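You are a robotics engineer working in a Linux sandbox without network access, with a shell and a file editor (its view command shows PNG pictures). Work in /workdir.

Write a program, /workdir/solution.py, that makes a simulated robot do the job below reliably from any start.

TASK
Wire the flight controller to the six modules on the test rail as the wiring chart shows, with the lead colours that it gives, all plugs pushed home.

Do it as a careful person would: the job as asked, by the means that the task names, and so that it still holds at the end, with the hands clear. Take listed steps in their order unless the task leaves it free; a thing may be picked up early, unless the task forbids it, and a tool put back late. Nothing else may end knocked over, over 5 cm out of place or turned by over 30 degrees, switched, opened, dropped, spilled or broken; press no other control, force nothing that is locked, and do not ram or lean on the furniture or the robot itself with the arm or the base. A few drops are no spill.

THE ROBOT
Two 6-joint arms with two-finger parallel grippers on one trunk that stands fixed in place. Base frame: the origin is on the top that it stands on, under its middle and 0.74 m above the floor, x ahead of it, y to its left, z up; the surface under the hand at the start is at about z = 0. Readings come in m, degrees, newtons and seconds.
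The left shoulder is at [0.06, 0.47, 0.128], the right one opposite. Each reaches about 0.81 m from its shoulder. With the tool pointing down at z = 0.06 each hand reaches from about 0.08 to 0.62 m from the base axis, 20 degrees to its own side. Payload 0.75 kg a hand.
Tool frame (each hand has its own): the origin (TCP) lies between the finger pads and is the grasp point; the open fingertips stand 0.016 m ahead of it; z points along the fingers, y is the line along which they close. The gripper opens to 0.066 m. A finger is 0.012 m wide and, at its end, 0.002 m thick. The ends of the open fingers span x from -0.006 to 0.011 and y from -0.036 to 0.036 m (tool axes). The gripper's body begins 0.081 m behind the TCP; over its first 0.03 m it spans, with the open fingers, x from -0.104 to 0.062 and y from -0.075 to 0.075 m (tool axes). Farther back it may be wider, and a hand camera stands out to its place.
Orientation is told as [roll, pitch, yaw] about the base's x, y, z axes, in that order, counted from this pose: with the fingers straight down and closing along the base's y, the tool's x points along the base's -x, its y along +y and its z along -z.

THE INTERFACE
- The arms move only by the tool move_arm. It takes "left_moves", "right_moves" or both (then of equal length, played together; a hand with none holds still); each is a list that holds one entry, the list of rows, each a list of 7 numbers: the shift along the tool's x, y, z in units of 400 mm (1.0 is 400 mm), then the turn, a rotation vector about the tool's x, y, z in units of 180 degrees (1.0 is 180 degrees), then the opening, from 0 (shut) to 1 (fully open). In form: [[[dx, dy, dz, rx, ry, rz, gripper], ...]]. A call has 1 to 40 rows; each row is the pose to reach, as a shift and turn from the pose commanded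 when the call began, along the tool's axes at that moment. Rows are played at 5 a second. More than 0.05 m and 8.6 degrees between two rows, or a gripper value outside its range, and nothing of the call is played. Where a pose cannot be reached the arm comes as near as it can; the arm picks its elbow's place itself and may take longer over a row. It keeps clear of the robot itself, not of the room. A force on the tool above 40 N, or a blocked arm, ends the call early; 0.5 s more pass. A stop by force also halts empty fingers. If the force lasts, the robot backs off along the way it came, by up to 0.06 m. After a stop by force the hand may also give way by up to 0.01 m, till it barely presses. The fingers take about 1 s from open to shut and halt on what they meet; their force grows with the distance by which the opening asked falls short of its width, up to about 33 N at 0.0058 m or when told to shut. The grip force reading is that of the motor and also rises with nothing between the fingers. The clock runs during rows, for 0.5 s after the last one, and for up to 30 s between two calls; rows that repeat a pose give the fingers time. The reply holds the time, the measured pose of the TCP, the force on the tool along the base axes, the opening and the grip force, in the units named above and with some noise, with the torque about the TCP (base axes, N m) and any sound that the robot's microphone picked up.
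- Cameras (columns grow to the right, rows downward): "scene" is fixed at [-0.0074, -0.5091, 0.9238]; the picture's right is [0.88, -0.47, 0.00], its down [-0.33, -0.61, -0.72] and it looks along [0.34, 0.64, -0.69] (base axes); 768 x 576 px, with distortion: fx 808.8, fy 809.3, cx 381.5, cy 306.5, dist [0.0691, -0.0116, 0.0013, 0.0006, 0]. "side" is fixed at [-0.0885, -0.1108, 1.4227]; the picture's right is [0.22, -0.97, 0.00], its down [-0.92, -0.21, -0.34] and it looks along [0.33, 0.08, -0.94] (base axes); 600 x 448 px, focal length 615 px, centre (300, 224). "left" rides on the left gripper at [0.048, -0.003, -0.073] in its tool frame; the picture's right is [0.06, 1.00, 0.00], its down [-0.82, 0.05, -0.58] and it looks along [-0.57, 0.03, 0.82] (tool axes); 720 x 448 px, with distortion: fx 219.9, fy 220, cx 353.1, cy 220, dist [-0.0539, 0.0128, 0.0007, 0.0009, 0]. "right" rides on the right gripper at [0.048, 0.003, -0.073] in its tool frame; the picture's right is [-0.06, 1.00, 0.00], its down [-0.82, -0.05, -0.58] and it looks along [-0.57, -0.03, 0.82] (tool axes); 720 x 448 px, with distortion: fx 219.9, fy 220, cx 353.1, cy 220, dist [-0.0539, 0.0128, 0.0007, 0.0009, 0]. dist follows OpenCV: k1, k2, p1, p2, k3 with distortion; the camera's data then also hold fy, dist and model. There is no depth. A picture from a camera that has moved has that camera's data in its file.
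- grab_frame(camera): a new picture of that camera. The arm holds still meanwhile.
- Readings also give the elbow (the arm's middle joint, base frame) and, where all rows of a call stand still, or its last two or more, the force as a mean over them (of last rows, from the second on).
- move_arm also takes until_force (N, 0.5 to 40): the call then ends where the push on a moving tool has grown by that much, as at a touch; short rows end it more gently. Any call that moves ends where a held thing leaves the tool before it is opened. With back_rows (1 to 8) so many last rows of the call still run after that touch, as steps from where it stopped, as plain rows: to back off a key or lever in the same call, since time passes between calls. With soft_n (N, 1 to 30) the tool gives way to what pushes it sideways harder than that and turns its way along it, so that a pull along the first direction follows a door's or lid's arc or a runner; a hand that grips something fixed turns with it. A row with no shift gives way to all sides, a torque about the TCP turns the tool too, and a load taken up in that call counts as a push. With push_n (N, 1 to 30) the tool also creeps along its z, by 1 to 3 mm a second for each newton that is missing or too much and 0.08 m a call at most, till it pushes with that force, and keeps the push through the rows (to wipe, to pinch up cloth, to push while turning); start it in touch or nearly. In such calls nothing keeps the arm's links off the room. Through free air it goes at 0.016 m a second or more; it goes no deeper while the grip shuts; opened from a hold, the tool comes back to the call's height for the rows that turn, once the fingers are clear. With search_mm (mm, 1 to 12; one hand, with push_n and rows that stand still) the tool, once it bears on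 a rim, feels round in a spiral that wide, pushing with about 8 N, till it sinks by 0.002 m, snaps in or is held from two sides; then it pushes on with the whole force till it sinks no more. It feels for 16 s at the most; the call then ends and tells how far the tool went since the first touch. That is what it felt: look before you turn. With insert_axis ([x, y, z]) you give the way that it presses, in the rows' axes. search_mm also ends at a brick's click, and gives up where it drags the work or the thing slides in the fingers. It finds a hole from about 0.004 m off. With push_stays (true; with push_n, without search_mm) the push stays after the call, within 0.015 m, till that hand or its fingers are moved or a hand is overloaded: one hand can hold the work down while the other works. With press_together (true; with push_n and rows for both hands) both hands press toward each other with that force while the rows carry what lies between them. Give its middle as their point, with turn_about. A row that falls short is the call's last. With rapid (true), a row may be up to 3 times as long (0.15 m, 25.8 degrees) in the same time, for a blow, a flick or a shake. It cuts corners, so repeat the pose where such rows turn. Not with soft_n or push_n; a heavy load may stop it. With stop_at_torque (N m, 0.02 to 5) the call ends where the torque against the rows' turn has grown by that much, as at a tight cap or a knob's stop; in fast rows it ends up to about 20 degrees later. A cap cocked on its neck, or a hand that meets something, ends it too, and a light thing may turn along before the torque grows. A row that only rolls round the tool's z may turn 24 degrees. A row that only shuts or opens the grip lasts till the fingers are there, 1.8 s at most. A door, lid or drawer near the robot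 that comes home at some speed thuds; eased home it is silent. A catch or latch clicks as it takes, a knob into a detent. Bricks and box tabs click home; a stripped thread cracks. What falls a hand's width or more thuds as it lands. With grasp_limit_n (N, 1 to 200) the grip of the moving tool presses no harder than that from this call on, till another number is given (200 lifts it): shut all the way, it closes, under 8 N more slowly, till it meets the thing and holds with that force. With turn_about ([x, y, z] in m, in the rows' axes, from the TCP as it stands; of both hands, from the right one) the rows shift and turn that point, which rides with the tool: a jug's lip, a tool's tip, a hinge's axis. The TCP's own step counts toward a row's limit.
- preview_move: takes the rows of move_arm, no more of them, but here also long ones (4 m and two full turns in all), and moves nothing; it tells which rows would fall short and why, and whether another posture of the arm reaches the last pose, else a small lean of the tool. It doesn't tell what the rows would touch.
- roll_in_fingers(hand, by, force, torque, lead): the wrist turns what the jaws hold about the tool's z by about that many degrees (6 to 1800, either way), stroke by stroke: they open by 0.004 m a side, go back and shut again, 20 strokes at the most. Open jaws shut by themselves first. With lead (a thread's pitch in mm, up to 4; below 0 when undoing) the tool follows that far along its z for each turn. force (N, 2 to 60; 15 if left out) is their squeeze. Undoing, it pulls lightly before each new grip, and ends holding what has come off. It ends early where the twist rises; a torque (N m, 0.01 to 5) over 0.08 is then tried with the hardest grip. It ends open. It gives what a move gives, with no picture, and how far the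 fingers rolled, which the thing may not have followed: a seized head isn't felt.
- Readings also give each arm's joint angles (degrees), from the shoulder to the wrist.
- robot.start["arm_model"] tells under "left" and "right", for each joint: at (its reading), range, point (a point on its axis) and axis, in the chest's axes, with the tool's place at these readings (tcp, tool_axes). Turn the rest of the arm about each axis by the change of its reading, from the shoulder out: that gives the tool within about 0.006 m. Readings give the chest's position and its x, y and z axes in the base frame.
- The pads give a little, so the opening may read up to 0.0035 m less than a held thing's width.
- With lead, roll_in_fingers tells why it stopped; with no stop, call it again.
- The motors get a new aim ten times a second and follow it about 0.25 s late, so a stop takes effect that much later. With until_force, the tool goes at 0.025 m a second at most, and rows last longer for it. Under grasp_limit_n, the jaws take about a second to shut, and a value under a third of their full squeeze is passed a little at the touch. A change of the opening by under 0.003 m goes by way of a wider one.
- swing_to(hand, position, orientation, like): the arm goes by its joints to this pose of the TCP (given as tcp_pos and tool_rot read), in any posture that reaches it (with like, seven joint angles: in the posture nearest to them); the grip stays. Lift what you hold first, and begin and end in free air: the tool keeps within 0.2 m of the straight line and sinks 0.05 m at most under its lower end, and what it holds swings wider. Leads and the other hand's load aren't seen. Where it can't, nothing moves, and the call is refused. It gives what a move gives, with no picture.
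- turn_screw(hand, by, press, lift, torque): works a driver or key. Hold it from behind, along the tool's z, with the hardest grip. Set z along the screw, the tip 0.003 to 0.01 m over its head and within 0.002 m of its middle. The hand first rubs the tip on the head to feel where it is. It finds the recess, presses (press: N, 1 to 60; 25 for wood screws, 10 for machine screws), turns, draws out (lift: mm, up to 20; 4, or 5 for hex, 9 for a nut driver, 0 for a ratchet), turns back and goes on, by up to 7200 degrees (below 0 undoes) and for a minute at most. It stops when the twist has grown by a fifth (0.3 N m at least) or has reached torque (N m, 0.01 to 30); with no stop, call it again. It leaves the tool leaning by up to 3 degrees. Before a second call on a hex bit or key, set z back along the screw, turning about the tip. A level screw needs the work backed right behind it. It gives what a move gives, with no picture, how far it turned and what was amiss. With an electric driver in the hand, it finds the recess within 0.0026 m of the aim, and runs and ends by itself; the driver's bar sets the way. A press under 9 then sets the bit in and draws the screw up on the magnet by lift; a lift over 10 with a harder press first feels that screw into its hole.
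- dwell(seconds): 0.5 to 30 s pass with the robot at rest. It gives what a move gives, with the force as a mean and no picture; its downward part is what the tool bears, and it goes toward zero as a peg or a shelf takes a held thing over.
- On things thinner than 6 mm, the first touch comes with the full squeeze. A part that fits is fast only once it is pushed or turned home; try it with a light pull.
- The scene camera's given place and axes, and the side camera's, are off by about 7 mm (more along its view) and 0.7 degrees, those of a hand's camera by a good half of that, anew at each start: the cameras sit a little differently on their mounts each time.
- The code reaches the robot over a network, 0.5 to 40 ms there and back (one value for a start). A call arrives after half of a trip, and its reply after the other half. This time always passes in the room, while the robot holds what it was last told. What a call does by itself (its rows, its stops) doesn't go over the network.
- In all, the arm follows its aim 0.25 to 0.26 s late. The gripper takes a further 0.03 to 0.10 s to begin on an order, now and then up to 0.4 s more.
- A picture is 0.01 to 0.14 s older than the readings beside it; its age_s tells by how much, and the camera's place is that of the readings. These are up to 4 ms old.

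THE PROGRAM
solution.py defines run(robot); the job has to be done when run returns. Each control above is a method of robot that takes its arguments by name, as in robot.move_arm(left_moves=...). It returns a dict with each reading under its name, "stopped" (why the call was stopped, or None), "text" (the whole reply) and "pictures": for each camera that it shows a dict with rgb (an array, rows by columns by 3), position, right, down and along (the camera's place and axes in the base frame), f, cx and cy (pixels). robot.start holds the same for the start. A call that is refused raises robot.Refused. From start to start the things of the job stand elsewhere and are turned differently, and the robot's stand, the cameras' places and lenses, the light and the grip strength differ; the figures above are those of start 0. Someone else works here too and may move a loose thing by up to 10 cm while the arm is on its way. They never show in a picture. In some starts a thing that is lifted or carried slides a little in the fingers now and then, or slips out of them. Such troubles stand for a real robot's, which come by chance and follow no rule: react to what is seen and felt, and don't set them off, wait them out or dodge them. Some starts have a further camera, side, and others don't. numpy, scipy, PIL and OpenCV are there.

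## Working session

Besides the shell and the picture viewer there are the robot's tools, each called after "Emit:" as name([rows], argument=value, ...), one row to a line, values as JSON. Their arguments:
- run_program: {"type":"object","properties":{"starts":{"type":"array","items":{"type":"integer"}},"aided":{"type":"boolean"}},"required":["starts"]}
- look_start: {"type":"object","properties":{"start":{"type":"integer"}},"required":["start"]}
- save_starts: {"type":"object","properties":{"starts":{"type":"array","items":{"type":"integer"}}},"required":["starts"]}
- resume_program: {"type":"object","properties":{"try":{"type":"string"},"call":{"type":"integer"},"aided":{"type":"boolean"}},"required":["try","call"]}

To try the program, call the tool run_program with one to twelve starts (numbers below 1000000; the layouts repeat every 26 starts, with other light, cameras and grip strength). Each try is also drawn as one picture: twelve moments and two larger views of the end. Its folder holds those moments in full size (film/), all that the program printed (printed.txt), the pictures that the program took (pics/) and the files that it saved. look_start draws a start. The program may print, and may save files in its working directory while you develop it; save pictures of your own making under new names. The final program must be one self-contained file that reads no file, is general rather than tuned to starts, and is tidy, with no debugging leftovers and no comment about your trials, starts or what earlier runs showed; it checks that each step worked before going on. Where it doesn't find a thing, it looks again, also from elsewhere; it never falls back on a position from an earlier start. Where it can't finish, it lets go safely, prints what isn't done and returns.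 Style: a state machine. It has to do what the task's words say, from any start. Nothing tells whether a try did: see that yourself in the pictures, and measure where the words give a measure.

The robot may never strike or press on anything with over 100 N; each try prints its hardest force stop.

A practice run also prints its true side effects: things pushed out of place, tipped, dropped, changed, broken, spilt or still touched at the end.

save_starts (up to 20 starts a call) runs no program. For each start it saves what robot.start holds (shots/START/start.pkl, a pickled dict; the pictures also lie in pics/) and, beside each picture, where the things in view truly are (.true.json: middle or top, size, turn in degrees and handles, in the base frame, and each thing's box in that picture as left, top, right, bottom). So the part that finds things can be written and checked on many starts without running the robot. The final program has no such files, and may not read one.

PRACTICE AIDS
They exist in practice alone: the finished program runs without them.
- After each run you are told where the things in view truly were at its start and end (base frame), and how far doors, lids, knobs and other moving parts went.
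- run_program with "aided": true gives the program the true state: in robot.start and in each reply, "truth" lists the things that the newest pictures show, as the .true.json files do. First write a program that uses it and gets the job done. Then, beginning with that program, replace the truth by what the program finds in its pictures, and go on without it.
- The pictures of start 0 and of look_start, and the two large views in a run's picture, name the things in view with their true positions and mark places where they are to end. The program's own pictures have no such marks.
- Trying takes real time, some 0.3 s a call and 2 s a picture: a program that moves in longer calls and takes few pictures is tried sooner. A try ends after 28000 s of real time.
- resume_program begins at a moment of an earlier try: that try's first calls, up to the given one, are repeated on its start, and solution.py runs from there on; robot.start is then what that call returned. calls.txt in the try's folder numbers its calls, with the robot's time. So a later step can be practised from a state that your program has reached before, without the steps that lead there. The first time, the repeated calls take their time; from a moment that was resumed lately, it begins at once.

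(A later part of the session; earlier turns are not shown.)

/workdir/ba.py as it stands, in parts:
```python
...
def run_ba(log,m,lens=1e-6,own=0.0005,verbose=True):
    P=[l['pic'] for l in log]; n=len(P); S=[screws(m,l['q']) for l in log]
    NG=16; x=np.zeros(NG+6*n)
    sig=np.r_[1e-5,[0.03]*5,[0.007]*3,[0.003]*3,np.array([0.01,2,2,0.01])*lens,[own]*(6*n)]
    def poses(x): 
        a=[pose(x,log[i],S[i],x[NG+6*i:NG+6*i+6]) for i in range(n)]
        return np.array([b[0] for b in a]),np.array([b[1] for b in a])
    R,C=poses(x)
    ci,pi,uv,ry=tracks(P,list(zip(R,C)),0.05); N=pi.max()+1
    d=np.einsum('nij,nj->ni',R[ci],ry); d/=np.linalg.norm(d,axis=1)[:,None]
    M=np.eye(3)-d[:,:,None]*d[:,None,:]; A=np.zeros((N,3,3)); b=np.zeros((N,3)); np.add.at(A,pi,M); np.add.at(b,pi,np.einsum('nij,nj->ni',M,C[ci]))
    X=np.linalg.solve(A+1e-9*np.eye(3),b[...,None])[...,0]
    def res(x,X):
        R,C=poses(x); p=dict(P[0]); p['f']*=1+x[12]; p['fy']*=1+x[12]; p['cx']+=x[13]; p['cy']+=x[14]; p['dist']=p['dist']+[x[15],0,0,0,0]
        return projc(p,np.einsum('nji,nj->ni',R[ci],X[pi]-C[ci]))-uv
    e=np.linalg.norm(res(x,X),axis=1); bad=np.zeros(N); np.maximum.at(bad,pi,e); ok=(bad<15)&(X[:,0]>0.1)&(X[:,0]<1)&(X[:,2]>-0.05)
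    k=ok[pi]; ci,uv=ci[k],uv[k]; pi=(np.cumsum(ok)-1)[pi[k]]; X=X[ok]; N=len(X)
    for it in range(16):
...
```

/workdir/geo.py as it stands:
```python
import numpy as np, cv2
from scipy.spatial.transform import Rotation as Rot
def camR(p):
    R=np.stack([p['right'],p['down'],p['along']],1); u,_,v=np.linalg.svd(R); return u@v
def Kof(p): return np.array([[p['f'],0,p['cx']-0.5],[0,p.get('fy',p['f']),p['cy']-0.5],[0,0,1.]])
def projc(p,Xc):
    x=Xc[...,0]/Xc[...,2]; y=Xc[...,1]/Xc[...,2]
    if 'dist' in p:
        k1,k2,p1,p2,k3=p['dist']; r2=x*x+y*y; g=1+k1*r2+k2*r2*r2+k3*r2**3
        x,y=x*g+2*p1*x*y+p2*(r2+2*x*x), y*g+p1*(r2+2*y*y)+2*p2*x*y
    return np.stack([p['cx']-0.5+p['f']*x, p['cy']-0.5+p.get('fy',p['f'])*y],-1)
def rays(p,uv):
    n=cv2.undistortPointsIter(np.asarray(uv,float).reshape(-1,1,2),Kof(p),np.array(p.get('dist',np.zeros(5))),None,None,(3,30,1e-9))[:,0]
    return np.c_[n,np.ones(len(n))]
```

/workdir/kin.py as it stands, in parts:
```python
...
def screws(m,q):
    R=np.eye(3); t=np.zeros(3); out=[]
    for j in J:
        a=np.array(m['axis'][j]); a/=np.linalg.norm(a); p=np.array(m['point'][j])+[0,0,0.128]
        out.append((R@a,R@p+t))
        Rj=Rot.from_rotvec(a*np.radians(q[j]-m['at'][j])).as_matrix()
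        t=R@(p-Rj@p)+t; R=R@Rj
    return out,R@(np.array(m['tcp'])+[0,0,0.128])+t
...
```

Emit:
run_program(starts=[11])

```text
start 11: the program ran to its end; ended at 94 s after 102 calls; force stops 0; side effects: none; picture: runs/006_start11/film.png
truly, at the start (base frame, m): blue signal lead middle [0.335, 0.292, 0.002]; blue signal plug middle [0.435, 0.264, 0.005], turned -118.0 degrees; blue signal plug middle [0.414, 0.226, 0.005], turned -118.0 degrees; yellow signal lead middle [0.206, 0.011, 0.003]; yellow signal plug middle [0.309, 0.006, 0.005], turned -105.0 degrees; yellow signal plug middle [0.298, -0.037, 0.005], turned -105.0 degrees; green signal lead middle [0.254, 0.447, 0.002]; green signal plug middle [0.357, 0.436, 0.005], turned -108.0 degrees; green signal plug middle [0.343, 0.395, 0.005], turned -108.0 degrees; white signal lead middle [0.248, 0.046, 0.003]; white signal plug middle [0.342, 0.09, 0.005], turned -77.0 degrees; white signal plug middle [0.352, 0.047, 0.005], turned -78.0 degrees; orange signal lead middle [0.336, 0.359, 0.003]; orange signal plug middle [0.439, 0.383, 0.005], turned -94.0 degrees; orange signal plug middle [0.436, 0.339, 0.005], turned -94.0 degrees; red signal lead middle [0.255, 0.221, 0.002]
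truly, at the end (base frame, m): blue signal lead middle [0.335, 0.292, 0.002]; blue signal plug middle [0.435, 0.264, 0.005], turned -118.0 degrees; blue signal plug middle [0.414, 0.226, 0.005], turned -118.0 degrees; yellow signal lead middle [0.206, 0.011, 0.003]; yellow signal plug middle [0.309, 0.006, 0.005], turned -105.0 degrees; yellow signal plug middle [0.298, -0.037, 0.005], turned -105.0 degrees; green signal lead middle [0.254, 0.447, 0.002]; green signal plug middle [0.357, 0.436, 0.005], turned -108.0 degrees; green signal plug middle [0.343, 0.395, 0.005], turned -108.0 degrees; white signal lead middle [0.248, 0.046, 0.003]; white signal plug middle [0.342, 0.09, 0.005], turned -77.0 degrees; white signal plug middle [0.352, 0.047, 0.005], turned -78.0 degrees; orange signal lead middle [0.336, 0.359, 0.003]; orange signal plug middle [0.439, 0.383, 0.005], turned -94.0 degrees; orange signal plug middle [0.436, 0.339, 0.005], turned -94.0 degrees; red signal lead middle [0.255, 0.221, 0.002]
/workdir/runs/006_start11 ['log.txt', '.link', 'solution.py', 'printed.txt', 'pics']
```

```bash
cd /workdir && cat > t3.py <<'EOF'
from ba import *
np.set_printoptions(suppress=True,linewidth=200,precision=2)
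log=pickle.load(open('runs/006_start11/log.pkl','rb')); m=pickle.load(open('shots/11/start.pkl','rb'))['arm_model']['left']
def jac(q,p):
    S,_=screws(m,q); return np.array([np.r_[np.cross(a,p-c),a] for a,c in S]).T
E=[];D=[]
for a,b in zip(log,log[1:]):
    J=jac(b['q'],b['p'])
    E.append(np.degrees(np.linalg.solve(J,np.r_[b['cp']-b['p'],Rot.from_matrix(b['cR']@b['R'].T).as_rotvec()])))
    D.append(np.degrees(np.linalg.solve(J,np.r_[b['p']-a['p'],Rot.from_matrix(b['R']@a['R'].T).as_rotvec()])))
E=np.array(E);D=np.array(D)
im=np.full((640,1440,3),255,'u1')
for j in range(6):
    ox,oy=240+480*(j%3),160+320*(j//3)
    cv2.line(im,(ox-230,oy),(ox+230,oy),(0,0,0)); cv2.line(im,(ox,oy-150),(ox,oy+150),(0,0,0))
    for v in (-.5,.5,1,-1): cv2.line(im,(ox-230,int(oy-v*140)),(ox+230,int(oy-v*140)),(200,200,200))
    for i,(d,e) in enumerate(zip(D[:,j],E[:,j])):
        cv2.circle(im,(int(ox+np.clip(d,-2.2,2.2)*100),int(oy-e*140)),3,(255,0,0) if i<50 else (0,0,255),-1 if log[i+1]['k'].get('hold') else 1)
cv2.imwrite('tmp/a.png',im)
EOF
python3 t3.py
```

```text
(no output)
```

View /workdir/tmp/a.png

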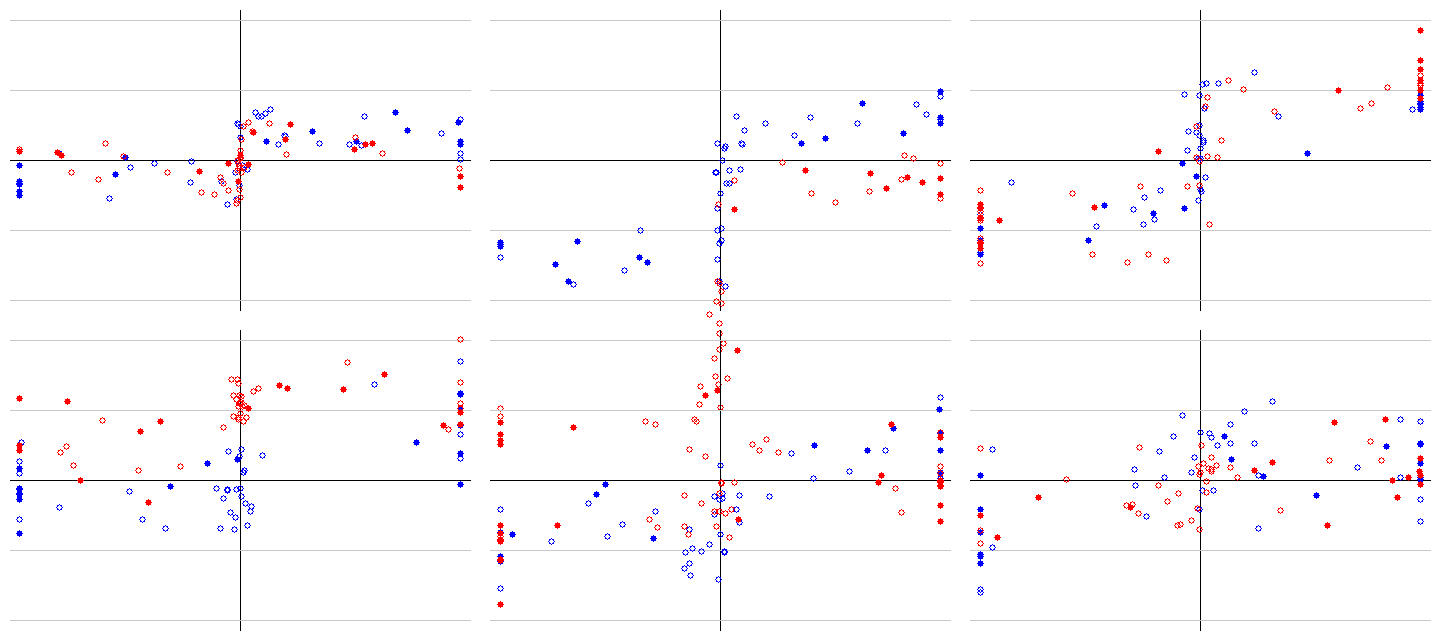

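```bash
mkdir -p /workdir/src && cd /workdir/src && cat > 10_geometry.py <<'EOF'


# --------------------------------------------------------------------------- geometry

def pose(rotation=np.eye(3), place=(0, 0, 0)):
    matrix = np.eye(4)
    matrix[:3, :3], matrix[:3, 3] = rotation, place
    return matrix


def turn(vector):
    return cv2.Rodrigues(np.asarray(vector, float))[0]


def turn_vector(rotation):
    return Rotation.from_matrix(rotation).as_rotvec()


def euler(roll, pitch, yaw):
    return Rotation.from_euler("xyz", [roll, pitch, yaw], degrees=True).as_matrix()


def inverse(matrix):
    return pose(matrix[:3, :3].T, -matrix[:3, :3].T @ matrix[:3, 3])


def apply(matrix, points):
    return np.asarray(points) @ matrix[:3, :3].T + matrix[:3, 3]


def shifted(matrix, shift):
    return pose(place=shift) @ matrix


def difference(goal, present):
    """Shift and turn from one pose to another, along the fixed axes."""
    return np.r_[goal[:3, 3] - present[:3, 3], turn_vector(goal[:3, :3] @ present[:3, :3].T)]


def nudged(matrix, step):
    return pose(turn(step[3:]) @ matrix[:3, :3], matrix[:3, 3] + step[:3])


def hand_pose(place, tilt=0.0, yaw=0.0):
    """The fingers point down, leaning forward by tilt, turned about the vertical by yaw (degrees)."""
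    return pose(euler(0, -tilt, yaw) @ FINGERS_DOWN, place)


def wrapped(degrees):
    return (degrees + 180.0) % 360.0 - 180.0


def vertex(before, at, after):
    """Where the parabola through three samples has its top, from the middle one."""
    bend = before - 2 * at + after
    return float(np.clip(0.5 * (before - after) / bend, -1, 1)) if bend < 0 else 0.0
EOF
cat > 20_picture.py <<'EOF'


# --------------------------------------------------------------------------- pictures

class Picture:
    """A hand camera's picture. Its pose follows the arm's calibration and is told in the arm's frame."""

    def __init__(self, arm, data):
        self.arm, self.rgb = arm, np.ascontiguousarray(data["rgb"])
        self.focal = np.array([data["f"], data.get("fy", data["f"])])
        self.centre = np.array([data["cx"], data["cy"]]) - 0.5
        self.dist = np.array(data.get("dist", np.zeros(5)), float)
        u, _, v = np.linalg.svd(np.stack([data["right"], data["down"], data["along"]], 1))
        self.read_pose = pose(u @ v, data["position"])
        self.read_tool, self.joints, self.opening = arm.reading, arm.joints, arm.opening
        self.features = None
        self.refresh()

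    def pose_with(self, errors):
        return self.arm.bend(self.joints, errors[:6]) @ self.read_pose @ pose(turn(errors[6:9]), errors[9:12])

    def refresh(self):
        self.pose = self.arm.frame @ self.pose_with(self.arm.errors)
        self.tool = self.arm.frame @ self.arm.bend(self.joints, self.arm.errors[:6]) @ self.read_tool
        self.clear = self.clear_of_fingers()

    def pixels(self, seen):
        """Pixels of points that are given in the camera's own axes."""
        depth = np.maximum(seen[..., 2], 1e-4)
        x, y = np.clip(seen[..., 0] / depth, -4, 4), np.clip(seen[..., 1] / depth, -4, 4)
        k1, k2, p1, p2, k3 = self.dist
        r2 = x * x + y * y
        gain = 1 + r2 * (k1 + r2 * (k2 + r2 * k3))
        return self.centre + self.focal * np.stack([x * gain + 2 * p1 * x * y + p2 * (r2 + 2 * x * x),
                                                    y * gain + p1 * (r2 + 2 * y * y) + 2 * p2 * x * y], -1)

    def project(self, points):
        return self.pixels(apply(inverse(self.pose), points))

    def rays(self, pixels):
        """Unit directions through pixels, in the camera's own axes."""
        lens = np.array([[self.focal[0], 0, self.centre[0]], [0, self.focal[1], self.centre[1]], [0, 0, 1]])
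        flat = cv2.undistortPointsIter(np.asarray(pixels, float).reshape(-1, 1, 2), lens, self.dist,
                                       None, None, (3, 30, 1e-9))[:, 0]
        rays = np.c_[flat, np.ones(len(flat))]
        return rays / np.linalg.norm(rays, axis=1)[:, None]

    def clear_of_fingers(self):
        """1 where the gripper doesn't hide the room."""
        height, width = self.rgb.shape[:2]
        clear = np.ones((height, width), np.float32)
        for side in (1, -1):
            corners = (FINGER_OUTLINE + [0, self.opening / 2, 0]) * [1, side, 1]
            outline = np.concatenate([np.linspace(a, b, 8) for a, b in zip(corners, corners[1:])])
            line = self.project(apply(self.tool, outline))
            edge = width if side > 0 else -1
            line = np.r_[[[line[0, 0], height]], line, [[edge, line[-1, 1]], [edge, height]]]
            cv2.fillPoly(clear, [np.round(line * 8).astype(np.int32)], 0, shift=3)
        return clear

    def sample(self, layer, points):
        """A layer of the picture, read where a grid of points falls; 0 outside it."""
        where = self.project(points).astype(np.float32)
        return cv2.remap(layer, where[..., 0], where[..., 1], cv2.INTER_LINEAR)


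def grid(origin, across, down, columns, rows):
    """Points of a plane, one for each pixel of a flat view of it."""
    return (np.asarray(origin) + np.arange(columns)[None, :, None] * np.asarray(across)
            + np.arange(rows)[:, None, None] * np.asarray(down))
EOF
cat > 30_arm.py <<'EOF'


# --------------------------------------------------------------------------- the arm

class Arm:
    """One arm. Poses are true ones, in the rail's frame once that is known; 'reading' and 'aim' are the motors'."""

    def __init__(self, robot, name):
        self.robot, self.name = robot, name
        model = robot.start["arm_model"][name]
        chest = np.array(robot.start["chest position"])
        self.used = [j for j, axis in enumerate(model["axis"]) if np.any(axis)]
        self.axes = np.array(model["axis"])[self.used]
        self.axes /= np.linalg.norm(self.axes, axis=1)[:, None]
        self.points = np.array(model["point"])[self.used] + chest
        self.zero = np.radians(model["at"])[self.used]
        self.limits = np.radians(model["range"])[self.used]
        u, _, v = np.linalg.svd(np.array(model["tool_axes"]).T)
        self.tool_at_zero = pose(u @ v, np.array(model["tcp"]) + chest)
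        self.errors = np.zeros(12)
        self.frame = np.eye(4)
        self.read(robot.start)
        self.aim, self.grip = self.reading, min(1.0, self.opening / FULL_OPENING)
        self.lead = JOINT_LEAD.copy()
        self.survey = []

    # -- kinematics

    def chain(self, joints):
        """The tool's pose and its Jacobian."""
        link, lines = np.eye(4), []
        for axis, point, angle in zip(self.axes, self.points, joints - self.zero):
            lines.append((link[:3, :3] @ axis, apply(link, point)))
            rotation = turn(axis * angle)
            link = link @ pose(rotation, point - rotation @ point)
        tool = link @ self.tool_at_zero
        axes, points = np.array(lines).transpose(1, 0, 2)
        return tool, np.c_[np.cross(axes, tool[:3, 3] - points), axes].T

    def bend(self, joints, offsets):
        """What offsets of the joints do to the hand."""
        return self.chain(joints + offsets)[0] @ inverse(self.chain(joints)[0])

    def solve(self, goal, joints):
        """Joint angles for a pose, and how far (m) they fall short of it."""
        weight = np.array([1, 1, 1, 0.2, 0.2, 0.2])
        for _ in range(40):
            tool, jacobian = self.chain(joints)
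            miss, jacobian = weight * difference(goal, tool), weight[:, None] * jacobian
            if np.linalg.norm(miss) < 1e-6:
                break
            step = np.linalg.solve(jacobian.T @ jacobian + 1e-5 * np.eye(6), jacobian.T @ miss)
            joints = np.clip(joints + step / max(1, np.abs(step).max() / 0.3), *self.limits.T)
        return joints, np.linalg.norm(miss)

    def joints_for(self, goal):
        """The joint readings at which the hand truly has this pose, and how far they fall short."""
        joints, short = self.solve(inverse(self.frame) @ goal, self.joints + self.errors[:6])
        return joints - self.errors[:6], short

    def reaches(self, goal):
        joints, short = self.joints_for(goal)
        room = np.minimum(joints - self.limits[:, 0], self.limits[:, 1] - joints)
        return bool(short < 1e-4 and room.min() > np.radians(3) and joints[2] > LEAST_ELBOW)

    @property
    def tool(self):
        return self.frame @ self.bend(self.joints, self.errors[:6]) @ self.reading

    # -- talking to the robot

    def read(self, reply):
        name = self.name
        self.reading = pose(euler(*reply[name + "_tool_rot"]) @ FINGERS_DOWN, reply[name + "_tcp_pos"])
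        self.joints = self.solve(self.reading, np.radians(reply[name + "_joint angles"])[self.used])[0]
        self.opening, self.squeeze = reply[name + "_opening"], reply[name + "_grip_force"]
        self.force = np.array(reply[name + "_contact_force"])
        self.stopped, self.text = reply["stopped"], reply["text"]

    def look(self):
        picture = Picture(self, self.robot.grab_frame(camera=self.name)["pictures"][self.name])
        trace("picture", picture)  #dev
        return picture

    def play(self, aims, grip=None, speed=0.2, rest=0, **options):
        """Lead the motors' aim through these poses. False if the call was stopped."""
        self.grip = self.grip if grip is None else grip
        path, last = [], self.aim
        for aim in aims:
            step = difference(aim, last)
            count = max(np.linalg.norm(step[:3]) / (speed * ROW_TIME), np.linalg.norm(step[3:]) / ROW_TURN, 1)
            count = int(np.ceil(count - 1e-6))
            path += [nudged(last, step * (k + 1) / count) for k in range(count)]
            last = aim
        path += path[-1:] * rest
        for first in range(0, len(path), 40):
            part = [inverse(self.aim) @ aim for aim in path[first:first + 40]]
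            rows = [np.r_[row[:3, 3] / 0.4, turn_vector(row[:3, :3]) / np.pi, self.grip].tolist() for row in part]
            self.read(self.robot.move_arm(**{self.name + "_moves": [rows]}, **options))
            self.aim = self.aim @ part[-1]
            trace("move", self, len(rows), options)  #dev
            if self.stopped:
                self.aim = self.reading
                return False
        return True

    # -- moving against the joints' friction

    def aim_for(self, goal, joints):
        """The aim that draws the joints from these angles to a true pose: each joint needs a lead."""
        wanted = self.joints_for(goal)[0]
        way = np.clip((wanted - joints) / np.radians(0.3), -1, 1)
        return self.chain(wanted + self.lead.mean(0) + way * (self.lead[1] - self.lead[0]) / 4)[0], wanted

    def move(self, *goals, **options):
        """Go through true poses; the hand ends some millimetres off."""
        aims, joints = [], self.joints
        for goal in goals:
            aim, joints = self.aim_for(goal, joints)
            aims.append(aim)
        return self.play(aims, **options)

    def creep(self, goal, slack=0.00015, learn=True, **options):
        """One short step to a true pose. Each joint gets the lead that it last needed to move that way."""
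        before, wanted = self.joints, self.joints_for(goal)[0]
        aimed = self.solve(self.aim, before)[0]
        lever = np.maximum(np.linalg.norm(self.chain(before)[1][:3], axis=0), 0.06)
        need = wanted - before
        way, every = (need > 0).astype(int), np.arange(6)
        moving = np.abs(need) * lever > slack
        aimed = np.where(moving, wanted + self.lead[way, every], aimed)
        if not self.play([self.chain(aimed)[0]], **{"speed": 0.02, **options}):
            return False
        for j in every[moving & learn]:
            sign, lead = np.sign(need[j]), aimed[j] - self.joints[j]
            if (self.joints[j] - before[j]) * sign * lever[j] > slack:
                self.lead[way[j], j] += 0.7 * (lead - self.lead[way[j], j])
            else:
                self.lead[way[j], j] = lead + sign * 0.3 * (self.lead[1, j] - self.lead[0, j]) / 4
            self.lead[1 - way[j], j] = sign * min(sign * self.lead[1 - way[j], j],
                                                  sign * self.lead[way[j], j] - np.radians(0.1))
        return True

    def settle(self, goal, within=0.001, tries=6, **options):
        """Creep till the hand is that near to a true pose."""
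        for _ in range(tries):
            miss = difference(goal, self.tool)
            if np.linalg.norm(miss[:3]) < within and np.linalg.norm(miss[3:]) < np.radians(1):
                return True
            if not self.creep(goal, **options):
                return False
        return np.linalg.norm(difference(goal, self.tool)[:3]) < within

    def fingers(self, opening, rest=2, **options):
        return self.play([self.aim], grip=opening / FULL_OPENING, rest=rest, **options)
EOF
cat > 40_calibrate.py <<'EOF'


# --------------------------------------------------------------------------- self-calibration

def features_of(picture):
    if picture.features is None:
        mask = cv2.erode((picture.clear > 0).astype(np.uint8), np.ones((11, 11)))
        sift = cv2.SIFT_create(contrastThreshold=0.02, enable_precise_upscale=True)
        keys, words = sift.detectAndCompute(cv2.cvtColor(picture.rgb, cv2.COLOR_RGB2GRAY), mask)
        small = [k for k, key in enumerate(keys) if key.size < 9]
        picture.features = (np.array([keys[k].pt for k in small]), words[small]) if len(small) > 2 else ([], [])
    return picture.features


def feature_tracks(pictures, poses):
    """Features seen in three pictures or more: for each sighting its picture, its track and its pixel."""
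    found = [features_of(picture) for picture in pictures]
    first = np.cumsum([0] + [len(pixels) for pixels, _ in found])
    usable = [i for i, (pixels, _) in enumerate(found) if len(pixels)]
    rays = {i: pictures[i].rays(found[i][0]) @ poses[i][:3, :3].T for i in usable}
    links = [(0, 0)]
    for i, j in itertools.combinations(usable, 2):
        for best, second in cv2.BFMatcher().knnMatch(found[i][1], found[j][1], 2):
            if best.distance < 0.72 * second.distance:
                normal = np.cross(poses[j][:3, 3] - poses[i][:3, 3], rays[i][best.queryIdx])
                if abs(normal @ rays[j][best.trainIdx]) < 0.06 * np.linalg.norm(normal):
                    links.append((first[i] + best.queryIdx, first[j] + best.trainIdx))
    graph = coo_matrix((np.ones(len(links)), np.array(links).T), shape=(first[-1] + 1,) * 2)
    track = connected_components(graph, directed=False)[1][:-1]
    shot = np.repeat(np.arange(len(pictures)), np.diff(first))
    counts = np.zeros((len(track) + 1, len(pictures)), int)
    np.add.at(counts, (track, shot), 1)
    keep = ((counts.sum(1) >= 3) & (counts.max(1) == 1))[track]
    pixels = np.concatenate([np.reshape(pixels, (-1, 2)) for pixels, _ in found])
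    return shot[keep], np.unique(track[keep], return_inverse=True)[1], pixels[keep]


def summed(index, values):
    total = np.zeros((index.max() + 1,) + values.shape[1:])
    np.add.at(total, index, values)
    return total


def calibrate(arm):
    """Bundle adjustment of the survey pictures: finds the joints' offsets and how the camera sits on the hand.

    Returns the points that it found in the room (in the arm's frame), or None if they don't bear it out."""
    pictures, errors = arm.survey, arm.errors.copy()

    def poses_with(values):
        return np.array([picture.pose_with(values) for picture in pictures])

    def misses(poses, points):
        seen = np.einsum("nji,nj->ni", poses[shot, :3, :3], points[track] - poses[shot, :3, 3])
        return pictures[0].pixels(seen) - pixels

    poses = poses_with(errors)
    shot, track, pixels = feature_tracks(pictures, poses)
    if len(shot) < 150:
        return None
    rays = np.einsum("nij,nj->ni", poses[shot, :3, :3], pictures[0].rays(pixels))
    across = np.eye(3) - rays[:, :, None] * rays[:, None, :]
    points = np.linalg.solve(summed(track, across) + 1e-9 * np.eye(3), summed(track, across @ poses[shot, :3, 3:]))[..., 0]
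    far = np.linalg.norm(points[track] - poses[shot, :3, 3], axis=1)
    wild = summed(track, (np.linalg.norm(misses(poses, points), axis=1) > 18) | (far > 0.8) | (far < 0.03)) > 0
    keep = ~wild[track]
    if keep.sum() < 150:
        return None
    shot, track, pixels, points = shot[keep], (np.cumsum(~wild) - 1)[track[keep]], pixels[keep], points[~wild]

    for step in range(18):
        miss = misses(poses, points)
        weight = 4 / (1 + (miss ** 2).sum(1) / max(0.3, 5 * 0.75 ** step) ** 2)
        by_error = np.stack([misses(poses_with(errors + d), points) - miss for d in 1e-6 * np.eye(12)], -1) / 1e-6
        by_point = np.stack([misses(poses, points + d) - miss for d in 1e-6 * np.eye(3)], -1) / 1e-6
        weighted = (by_point * weight[:, None, None]).transpose(0, 2, 1)
        own = np.linalg.inv(summed(track, weighted @ by_point) + 10 * np.eye(3))
        mixed, pull = summed(track, weighted @ by_error), summed(track, weighted @ miss[..., None])
        normal = (np.einsum("n,nai,naj->ij", weight, by_error, by_error) + np.diag(ERROR_SPREAD ** -2.0)
                  - np.einsum("pai,paj->ij", mixed, own @ mixed))
        slope = (np.einsum("n,nai,na->i", weight, by_error, miss) + errors / ERROR_SPREAD ** 2
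                 - np.einsum("pai,pa->i", mixed, (own @ pull)[..., 0]))
        change = -np.linalg.solve(normal, slope)
        errors, points = errors + change, points - (own @ (pull + mixed @ change[:, None]))[..., 0]
        poses = poses_with(errors)

    miss = np.linalg.norm(misses(poses, points), axis=1)
    trace("note", f"calibrate {arm.name} {len(pictures)} pics {len(miss)} obs med {np.median(miss):.3f} dq {np.degrees(errors[:9]).round(2)} {(errors[9:]*1000).round(1)}")  #dev
    if np.median(miss) > 0.6:
        return None
    arm.errors = errors
    for picture in pictures:
        picture.refresh()
    return points[summed(track, miss > 1) == 0]
EOF
cat > 50_rail.py <<'EOF'


# --------------------------------------------------------------------------- the rail

def paleness(picture):
    return picture.rgb.min(2).astype(np.float32)


def socket_pattern(size, margin):
    """A socket's dark mouth in its pale rim, at so many metres a pixel."""
    half = np.ceil((SOCKET_RIM / 2 + margin) / size).astype(int)
    y, z = np.meshgrid(*[np.abs(np.arange(-n, n + 1)) * size for n in half])

    def inside(extent):
        return np.clip((extent[0] / 2 - y) / size + 0.5, 0, 1) * np.clip((extent[1] / 2 - z) / size + 0.5, 0, 1)

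    pattern = 0.25 + 0.75 * inside(SOCKET_RIM) - 0.85 * inside(SOCKET_MOUTH)
    return cv2.GaussianBlur(pattern.astype(np.float32), (0, 0), 0.0005 / size, borderType=cv2.BORDER_REPLICATE)


def spot_controller(picture):
    """The best match to the controller's row of numbered sockets: its score, and the rail's frame in the arm's."""
    size, best = 0.001, (0.0, None)
    face = np.full((31, 175), 0.25, np.float32)
    socket = socket_pattern(size, 0.001)
    rows, columns = np.array(socket.shape) // 2
    for number, y in enumerate(PORT_Y, 1):
        column = int(round(87 - y / size))
        face[23 - rows:24 + rows, column - columns:column + columns + 1] = socket
        digit = np.zeros((31 * 4, 175 * 4), np.uint8)
        cv2.putText(digit, str(number), (4 * column - 20, 58), cv2.FONT_HERSHEY_SIMPLEX, 2.0, 255, 7)
        face += cv2.resize(digit, face.shape[::-1], interpolation=cv2.INTER_AREA) / np.float32(255)
    face = cv2.GaussianBlur(face, (0, 0), 0.8)
    pale, (x0, y0, _) = paleness(picture), picture.pose[:3, 3]
    for yaw in (-9, -6, -3, 0, 3, 6, 9):
        for ahead in np.arange(0.06, 0.34, 0.005):
            frame = pose(euler(0, 0, yaw), (x0, y0, 0)) @ pose(place=(ahead, 0, 0))
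            points = apply(frame, grid((0, 0.25, SOCKET_Z + 0.043), (0, -size, 0), (0, 0, -size), 500, 71))
            scores = cv2.matchTemplate(picture.sample(pale, points), face, cv2.TM_CCOEFF_NORMED)
            _, score, _, (column, row) = cv2.minMaxLoc(scores)
            if score > best[0]:
                best = score, pose(frame[:3, :3], points[row + 23, column + 87] - [0, 0, SOCKET_Z])
    return best


def sight_socket(picture, centre, reach):
    """Where a socket shows on the rail's face, within reach of a point: (point, score), or None."""
    size = 0.0004
    pattern = socket_pattern(size, 0.0002)
    rows, columns = np.array(pattern.shape) + 2 * int(reach / size + 1)
    points = grid(np.asarray(centre) + [0, columns // 2 * size, rows // 2 * size], (0, -size, 0), (0, 0, -size), columns, rows)
    scores = cv2.matchTemplate(picture.sample(paleness(picture), points), pattern, cv2.TM_CCOEFF_NORMED)
    hidden = (picture.sample(picture.clear, points) < 0.99).astype(np.float32)
    scores[cv2.matchTemplate(hidden, np.ones_like(pattern), cv2.TM_CCORR) > 0.5] = -1
    _, score, _, (column, row) = cv2.minMaxLoc(scores)
    around = scores[max(row - 1, 0):row + 2, max(column - 1, 0):column + 2]
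    if score < 0.5 or around.shape != (3, 3) or around.min() == -1:
        return None
    offset = [0, -vertex(*around[1]) * size, -vertex(*around[:, 1]) * size]
    return points[row + pattern.shape[0] // 2, column + pattern.shape[1] // 2] + offset, score


def set_frame(arm, frame):
    arm.frame = frame
    for picture in arm.survey:
        picture.refresh()


def fit_rail(arm):
    """Move the arm's frame till the sockets in its survey pictures lie where the rail has them. True if they do."""
    foot = arm.points[0] * [1, 1, 0]
    for reach in (0.008, 0.005, 0.003, 0.002):
        eyes, marks, sockets = [], [], []
        for picture in arm.survey:
            eye = picture.pose[:3, 3]
            for y in SOCKET_Y:
                socket = np.array([0, y, SOCKET_Z])
                far = np.linalg.norm(socket - eye)
                sighting = -eye[0] / far ** 2 > 2.6 and sight_socket(picture, socket, reach)
                if sighting:
                    eyes.append(eye), marks.append(sighting[0]), sockets.append(socket)
        if len(marks) < 8:
            return False
        eyes, marks, sockets = np.array(eyes), np.array(marks), np.array(sockets)

        def misses(step):
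            change = nudged(np.eye(4), step)
            start, ray = apply(change, eyes), (marks - eyes) @ change[:3, :3].T
            on_face = start - ray * start[:, :1] / ray[:, :1]
            miss = (on_face - sockets)[:, 1:] * -start[:, :1] / (ray ** 2).sum(1)[:, None]
            return np.r_[miss.ravel() / 0.002, apply(change @ arm.frame, foot)[2] / 0.001]

        fit = least_squares(misses, np.zeros(6), loss="cauchy", f_scale=reach / 0.002, x_scale=0.001)
        set_frame(arm, nudged(np.eye(4), fit.x) @ arm.frame)
    good = np.hypot(*fit.fun[:-1].reshape(-1, 2).T) < 2
    trace("note", f"rail {arm.name} {len(good)} sightings {good.sum()} good rms {fit.fun[:-1].reshape(-1, 2)[good].std(0).round(2)} frame {difference(inverse(arm.frame), np.eye(4)).round(4)}")  #dev
    return good.sum() >= max(8, 0.6 * len(good)) and len(set(sockets[good, 1])) >= 3
EOF
cat > 00_head.py <<'EOF'
"""Wire the flight controller to the six modules on the test rail, as the wiring chart shows."""
import itertools

import cv2
import numpy as np
from scipy.optimize import least_squares, linear_sum_assignment, minimize
from scipy.sparse import coo_matrix
from scipy.sparse.csgraph import connected_components
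from scipy.spatial.transform import Rotation

# The robot (m, s, radians).
FINGERS_DOWN = np.diag([-1.0, 1.0, -1.0])
FULL_OPENING = 0.066
ROW_TIME, ROW_TURN = 0.2, np.radians(7)
LEAST_ELBOW = np.radians(30)
FINGER_END = np.array([0.003, 0.0, 0.016])          # middle of the fingers' ends, tool axes
FINGER_OUTLINE = np.array([[-0.004, -0.0003, -0.055], [-0.003, -0.0003, 0.0165], [0.0088, -0.0003, 0.0168],
                           [0.0088, 0.002, 0.0168], [0.021, 0.028, -0.030], [0.021, 0.07, -0.040]])
JOINT_LEAD = np.radians([[-0.15, -0.7, -0.45, -0.1, -0.3, -0.2], [0.2, 0.05, 0.45, 0.4, 0.15, 0.2]])
ERROR_SPREAD = np.array([1e-5] + [0.035] * 5 + [0.007] * 3 + [0.004] * 2 + [0.008])

# The rail, in its own frame: x = 0 is its face, y = 0 the controller's middle, z = 0 the bench.
PORT_Y = 0.029 * (2.5 - np.arange(6))
MODULE_Y = np.array([0.245, 0.190, 0.135, -0.135, -0.190, -0.245])
SOCKET_Y = np.r_[PORT_Y, MODULE_Y]
SOCKET_Z = 0.021
SOCKET_RIM, SOCKET_MOUTH = np.array([0.0128, 0.0074]), np.array([0.0110, 0.0056])
EOF
cd /workdir && cat > dev.py <<'EOF'


# ---- dev only
import pickle, time, os
np.set_printoptions(suppress=True, linewidth=200)
_LOG = []
def trace(kind, *a):
    if not _LOG: _LOG.extend([open('log.txt', 'w') if not os.environ.get('OFFLINE') else None, 0, 0])
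    f = _LOG[0]
    if f is None:
        if kind == 'note': print(*a)
        return
    if kind == 'move':
        arm = a[0]; _LOG[1] += 1; t = arm.tool
        r = Rotation.from_matrix(t[:3, :3] @ FINGERS_DOWN).as_euler('xyz', degrees=True)
        extra = ' | '.join(l for l in arm.text.split('\n') if not l.startswith(('left', 'right', 'chest', 'time_s')))
        f.write(f"{_LOG[1]} mv {arm.name[0]} n{a[1]} {(t[:3, 3] * 1000).round(1)} {r.round(1)} e{(difference(arm.aim, arm.reading)[:3] * 1000).round(1)} F{arm.force} op{arm.opening*1000:.1f} sq{arm.squeeze} {a[2] or ''} {extra}\n")
    elif kind == 'picture':
        p = a[0]; _LOG[1] += 1; _LOG[2] += 1
        os.makedirs('pk', exist_ok=True)
        d = dict(p.__dict__); d.update(arm=p.arm.name, errors=p.arm.errors, frame=p.arm.frame, clear=None, rgb=cv2.imencode('.png', p.rgb)[1])
        pickle.dump(d, open(f'pk/{_LOG[1]:04d}.pkl', 'wb'))
        f.write(f"{_LOG[1]} pic {p.arm.name}\n")
    elif kind == 'call':
        _LOG[1] += 1
    else:
        f.write('# ' + ' '.join(map(str, a)) + '\n')
    f.flush()
EOF
cat > build.py <<'EOF'
"""build.py [final | lib | extra files...]"""
import sys, glob, re
args=sys.argv[1:]
src=''.join(open(f).read() for f in sorted(glob.glob('/workdir/src/*.py')))
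open('/workdir/sol.py','w').write(src+open('/workdir/dev.py').read())
if args==['final']:
    open('/workdir/solution.py','w').write(''.join(l for l in src.splitlines(True) if not l.rstrip().endswith('#dev')))
elif args!=['lib']:
    open('/workdir/solution.py','w').write(src+open('/workdir/dev.py').read()+''.join('\n\n'+open(f).read() for f in args))
EOF
cat > off.py <<'EOF'
import os; os.environ['OFFLINE']='1'
from sol import *
import types, glob, sys, re
def fake(st):
    return types.SimpleNamespace(start=pickle.load(open(f'/workdir/shots/{st}/start.pkl','rb')))
def from_log(arm,l):
    arm.reading=pose(l['R'],l['p']); arm.joints=arm.solve(arm.reading,np.radians(l['q'])[arm.used])[0]; arm.opening=l['op']
    return Picture(arm,l['pic'])
_A={}
def load(path):
    """a traced picture, with the calibration that it had"""
    d=pickle.load(open(path,'rb')); import copy
    if d['arm'] not in _A: _A[d['arm']]=Arm(fake(0),d['arm'])
    arm=copy.copy(_A[d['arm']]); arm.errors=d['errors']; arm.frame=d['frame']
    p=Picture.__new__(Picture); p.__dict__.update(d); p.arm=arm; p.rgb=cv2.imdecode(d['rgb'],1); p.clear=p.clear_of_fingers()
    return p
EOF
python3 build.py lib; cat > t4.py <<'EOF'
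from off import *
for st in (15,11,20):
    log=pickle.load(open(f'runs/005_start{st}/log.pkl','rb')); rb=fake(st)
    L=Arm(rb,'left'); L.survey=[from_log(L,l) for l in log if l['arm']=='left']
    t=time.time()
    for i in (1,8,9,12,13):
        s,f=spot_controller(L.survey[i]); print(i,round(s,2),difference(f,np.eye(4)).round(3),round(time.time()-t,1))
    pts=calibrate(L); print(time.time()-t)
    s,f=spot_controller(L.survey[9]); set_frame(L,inverse(f)); print(fit_rail(L),time.time()-t)
    R=Arm(rb,'right'); R.survey=[from_log(R,l) for l in log if l['arm']=='right']; calibrate(R); set_frame(R,L.frame); print(fit_rail(R))
    pickle.dump((L.errors,L.frame,R.errors,R.frame,pts),open(f'tmp/cal{st}.pkl','wb'))
    if st==15:
        log=pickle.load(open(f'runs/004_start15/log.pkl','rb')); ims=[]
        for i in (10,29,33,35):
            p=from_log(L,log[i]); im=(255*(p.rgb/255.)**.6).astype('u1')[...,::-1].copy()
            cv2.drawContours(im,cv2.findContours((p.clear<.5).astype('u1'),0,1)[0],-1,(0,0,255)); ims.append(im)
        cv2.imwrite('tmp/a.png',np.vstack([np.hstack(ims[:2]),np.hstack(ims[2:])]))
EOF
python3 t4.py
```

```text
1 0.52 [0.472 0.203 0.002 0.    0.    0.   ] 3.6
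8 0.64 [0.46  0.197 0.011 0.    0.    0.   ] 6.9
9 0.7 [0.463 0.201 0.012 0.    0.    0.   ] 10.0
12 0.82 [0.465 0.205 0.005 0.    0.    0.052] 13.5
13 0.62 [0.469 0.204 0.007 0.    0.    0.052] 15.8
calibrate left 16 pics 2598 obs med 0.172 dq [ 0.    0.87  0.3   0.24 -1.2  -1.09  0.4  -0.43 -0.22] [-5.2 -0.2 10.8]
24.38460922241211
rail left 47 sightings 45 good rms [0.38 0.39] frame [ 0.4721  0.1911 -0.007   0.0011  0.0161 -0.0011]
True 31.88381052017212
calibrate right 8 pics 532 obs med 0.137 dq [ 0.   -0.09 -0.48 -2.48 -0.41  2.48  0.03 -0.11  0.05] [-0.3 -2.8 -6.7]
False
1 0.67 [ 0.483  0.196 -0.013  0.     0.    -0.105] 3.0
8 0.55 [ 0.483  0.2    0.005  0.     0.    -0.052] 5.7
9 0.85 [ 0.473  0.196  0.001  0.     0.    -0.052] 8.3
12 0.8 [ 0.477  0.208  0.003  0.     0.    -0.052] 11.0
13 0.66 [ 0.477  0.197 -0.     0.     0.    -0.105] 13.4
calibrate left 16 pics 2148 obs med 0.181 dq [-0.   -0.09  0.22 -0.07 -2.99  2.45  0.14  0.11 -0.04] [ 5.2 -3.5  1.5]
21.008920907974243
rail left 48 sightings 48 good rms [0.35 0.2 ] frame [ 0.4817  0.1923  0.0012 -0.0025 -0.0012  0.0012]
True 27.395492792129517
calibrate right 8 pics 781 obs med 0.137 dq [ 0.    0.29  0.17 -2.15 -0.32  3.32  0.12 -0.11  0.07] [1.1 2.4 0.6]
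rail right 12 sightings 12 good rms [0.14 0.07] frame [ 0.4798  0.1856  0.0007  0.0024  0.0021 -0.0138]
True
1 0.7 [ 0.481  0.205 -0.014  0.     0.     0.052] 2.2
8 0.61 [ 0.479  0.211 -0.017  0.     0.     0.052] 4.3
9 0.81 [ 0.476  0.198 -0.009  0.     0.     0.052] 6.4
12 0.82 [ 0.476  0.208 -0.015  0.     0.     0.052] 8.9
13 0.65 [ 0.481  0.214 -0.018  0.     0.     0.   ] 11.2
calibrate left 16 pics 2521 obs med 0.167 dq [-0.   -0.15 -0.5  -2.38 -1.16 -0.3   0.02 -0.03  0.06] [-0.6 -1.5 -9.9]
18.047379970550537
rail left 46 sightings 46 good rms [0.23 0.21] frame [ 0.4828  0.1994  0.0054 -0.003  -0.0109  0.0143]
True 23.96653914451599
calibrate right 8 pics 478 obs med 0.143 dq [-0.   -0.05  0.3   1.95  0.56  5.34 -0.19 -0.31  0.04] [-1.  -1.  -1.5]
False
```

View /workdir/tmp/a.png

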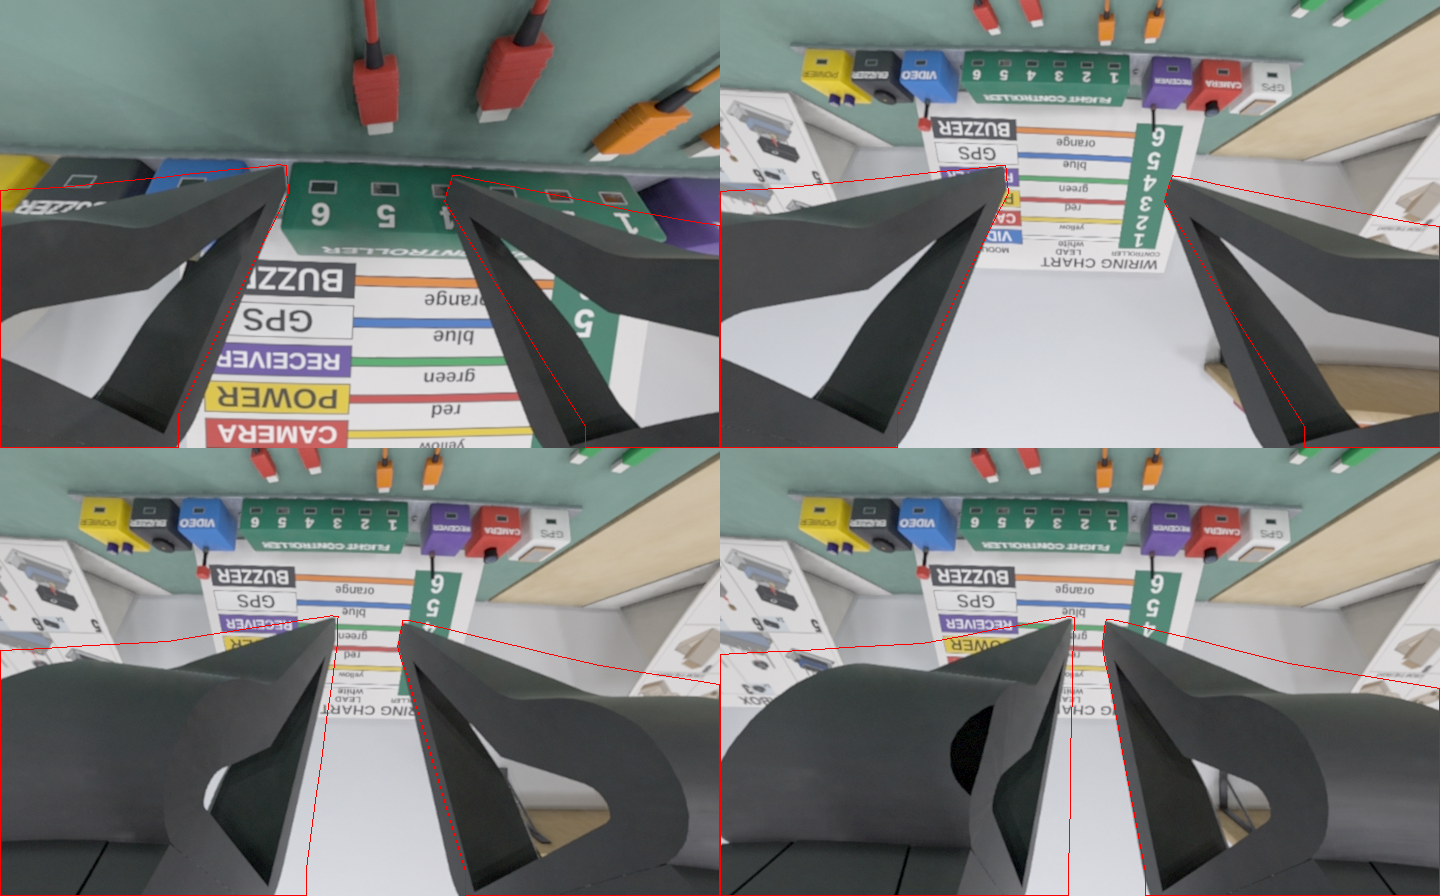

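```bash
cd /workdir && cat > t5.py <<'EOF'
from off import *
import json
for st in list(range(0,28,1)):
    im=cv2.imread(f'shots/{st}/pics/000_left.png')[...,::-1].astype('f4'); T=json.load(open(f'shots/{st}/pics/000_left.true.json'))['things']
    s=f'{st:2d} '; mats=[]; D={}
    for t in T:
        if 'plug' not in t['name']: continue
        x0,y0,x1,y1=t['box']
        if y1>165 or y0<3: continue
        c=im[y0:y1+1,x0:x1+1].reshape(-1,3); ring=np.median(im[max(y0-8,0):y1+8,max(x0-8,0):x1+8].reshape(-1,3),0); mats.append(ring)
        d=np.linalg.norm(c/c.sum(1,keepdims=True)-ring/ring.sum(),axis=1) if 'white' not in t['name'] else c.min(1)
        D[t['name'][:3]]=np.median(c[d>np.percentile(d,85)],0)
    if mats: D['mat']=np.median(mats,0)
    D['wall']=np.median(im[400:440,300:420].reshape(-1,3),0)
    print(s,' '.join(f'{k}{tuple(int(a) for a in D[k])}'.replace(' ','') for k in sorted(D)))
EOF
python3 t5.py
```

```text
Traceback (most recent call last):
  File "/workdir/t5.py", line 8, in <module>
    x0,y0,x1,y1=t['box']
                ~^^^^^^^
KeyError: 'box'
```

```bash
cd /workdir && sed -i "s/if 'plug' not in t\['name'\]: continue/if 'plug' not in t['name'] or 'box' not in t: continue/" t5.py && python3 t5.py
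```

```text
 0  blu(29,64,132) mat(97,126,119) wall(172,173,173) whi(246,247,242)
 1  blu(46,92,182) gre(60,151,80) mat(99,126,111) ora(235,113,36) wall(179,178,184) whi(240,238,238) yel(189,154,19)
 2  blu(53,106,205) mat(105,140,133) ora(244,122,47) wall(205,209,212) whi(252,251,249)
 3  gre(41,111,54) mat(88,111,90) wall(176,174,175) whi(224,220,215) yel(148,117,12)
 4  blu(50,99,200) mat(89,113,102) wall(229,224,228) yel(155,123,17)
 5  mat(89,119,108) wall(189,194,202) yel(192,161,26)
 6  gre(49,119,65) mat(77,101,92) wall(171,168,177) whi(225,218,223)
 7  mat(98,122,113) ora(233,120,50) wall(165,170,176)
 8  mat(100,132,131) ora(234,121,46) wall(187,194,209)
 9  gre(46,132,70) mat(72,100,90) wall(183,195,206) yel(214,187,31)
10  mat(113,144,132) wall(192,193,197) whi(255,255,255) yel(169,137,17)
11  blu(56,114,224) gre(73,179,99) mat(115,151,142) wall(219,221,230) whi(255,255,255) yel(186,154,27)
12  blu(33,76,159) gre(41,121,64) mat(70,95,96) ora(180,89,32) wall(143,155,167) whi(210,223,232) yel(207,181,33)
13  blu(31,62,122) gre(51,140,68) mat(97,121,109) ora(234,108,35) wall(177,171,172) whi(239,229,225) yel(159,122,9)Traceback (most recent call last):
  File "/workdir/t5.py", line 12, in <module>
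    D[t['name'][:3]]=np.median(c[d>np.percentile(d,85)],0)
                                   ~~~~~~~~~~~~~^^^^^^
    return _quantile_unchecked(
        a, q, axis, out, overwrite_input, method, keepdims, weights)
    return _ureduce(a,
                    func=_quantile_ureduce_func,
    ...<5 lines>...
                    overwrite_input=overwrite_input,
                    method=method)
    r = func(a, **kwargs)
    result = _quantile(arr,
                       quantiles=q,
    ...<2 lines>...
                       out=out,
                       weights=wgt)
    slices_having_nans = np.isnan(arr[-1, ...])
                                  ~~~^^^^^^^^^
IndexError: index -1 is out of bounds for axis 0 with size 0
```

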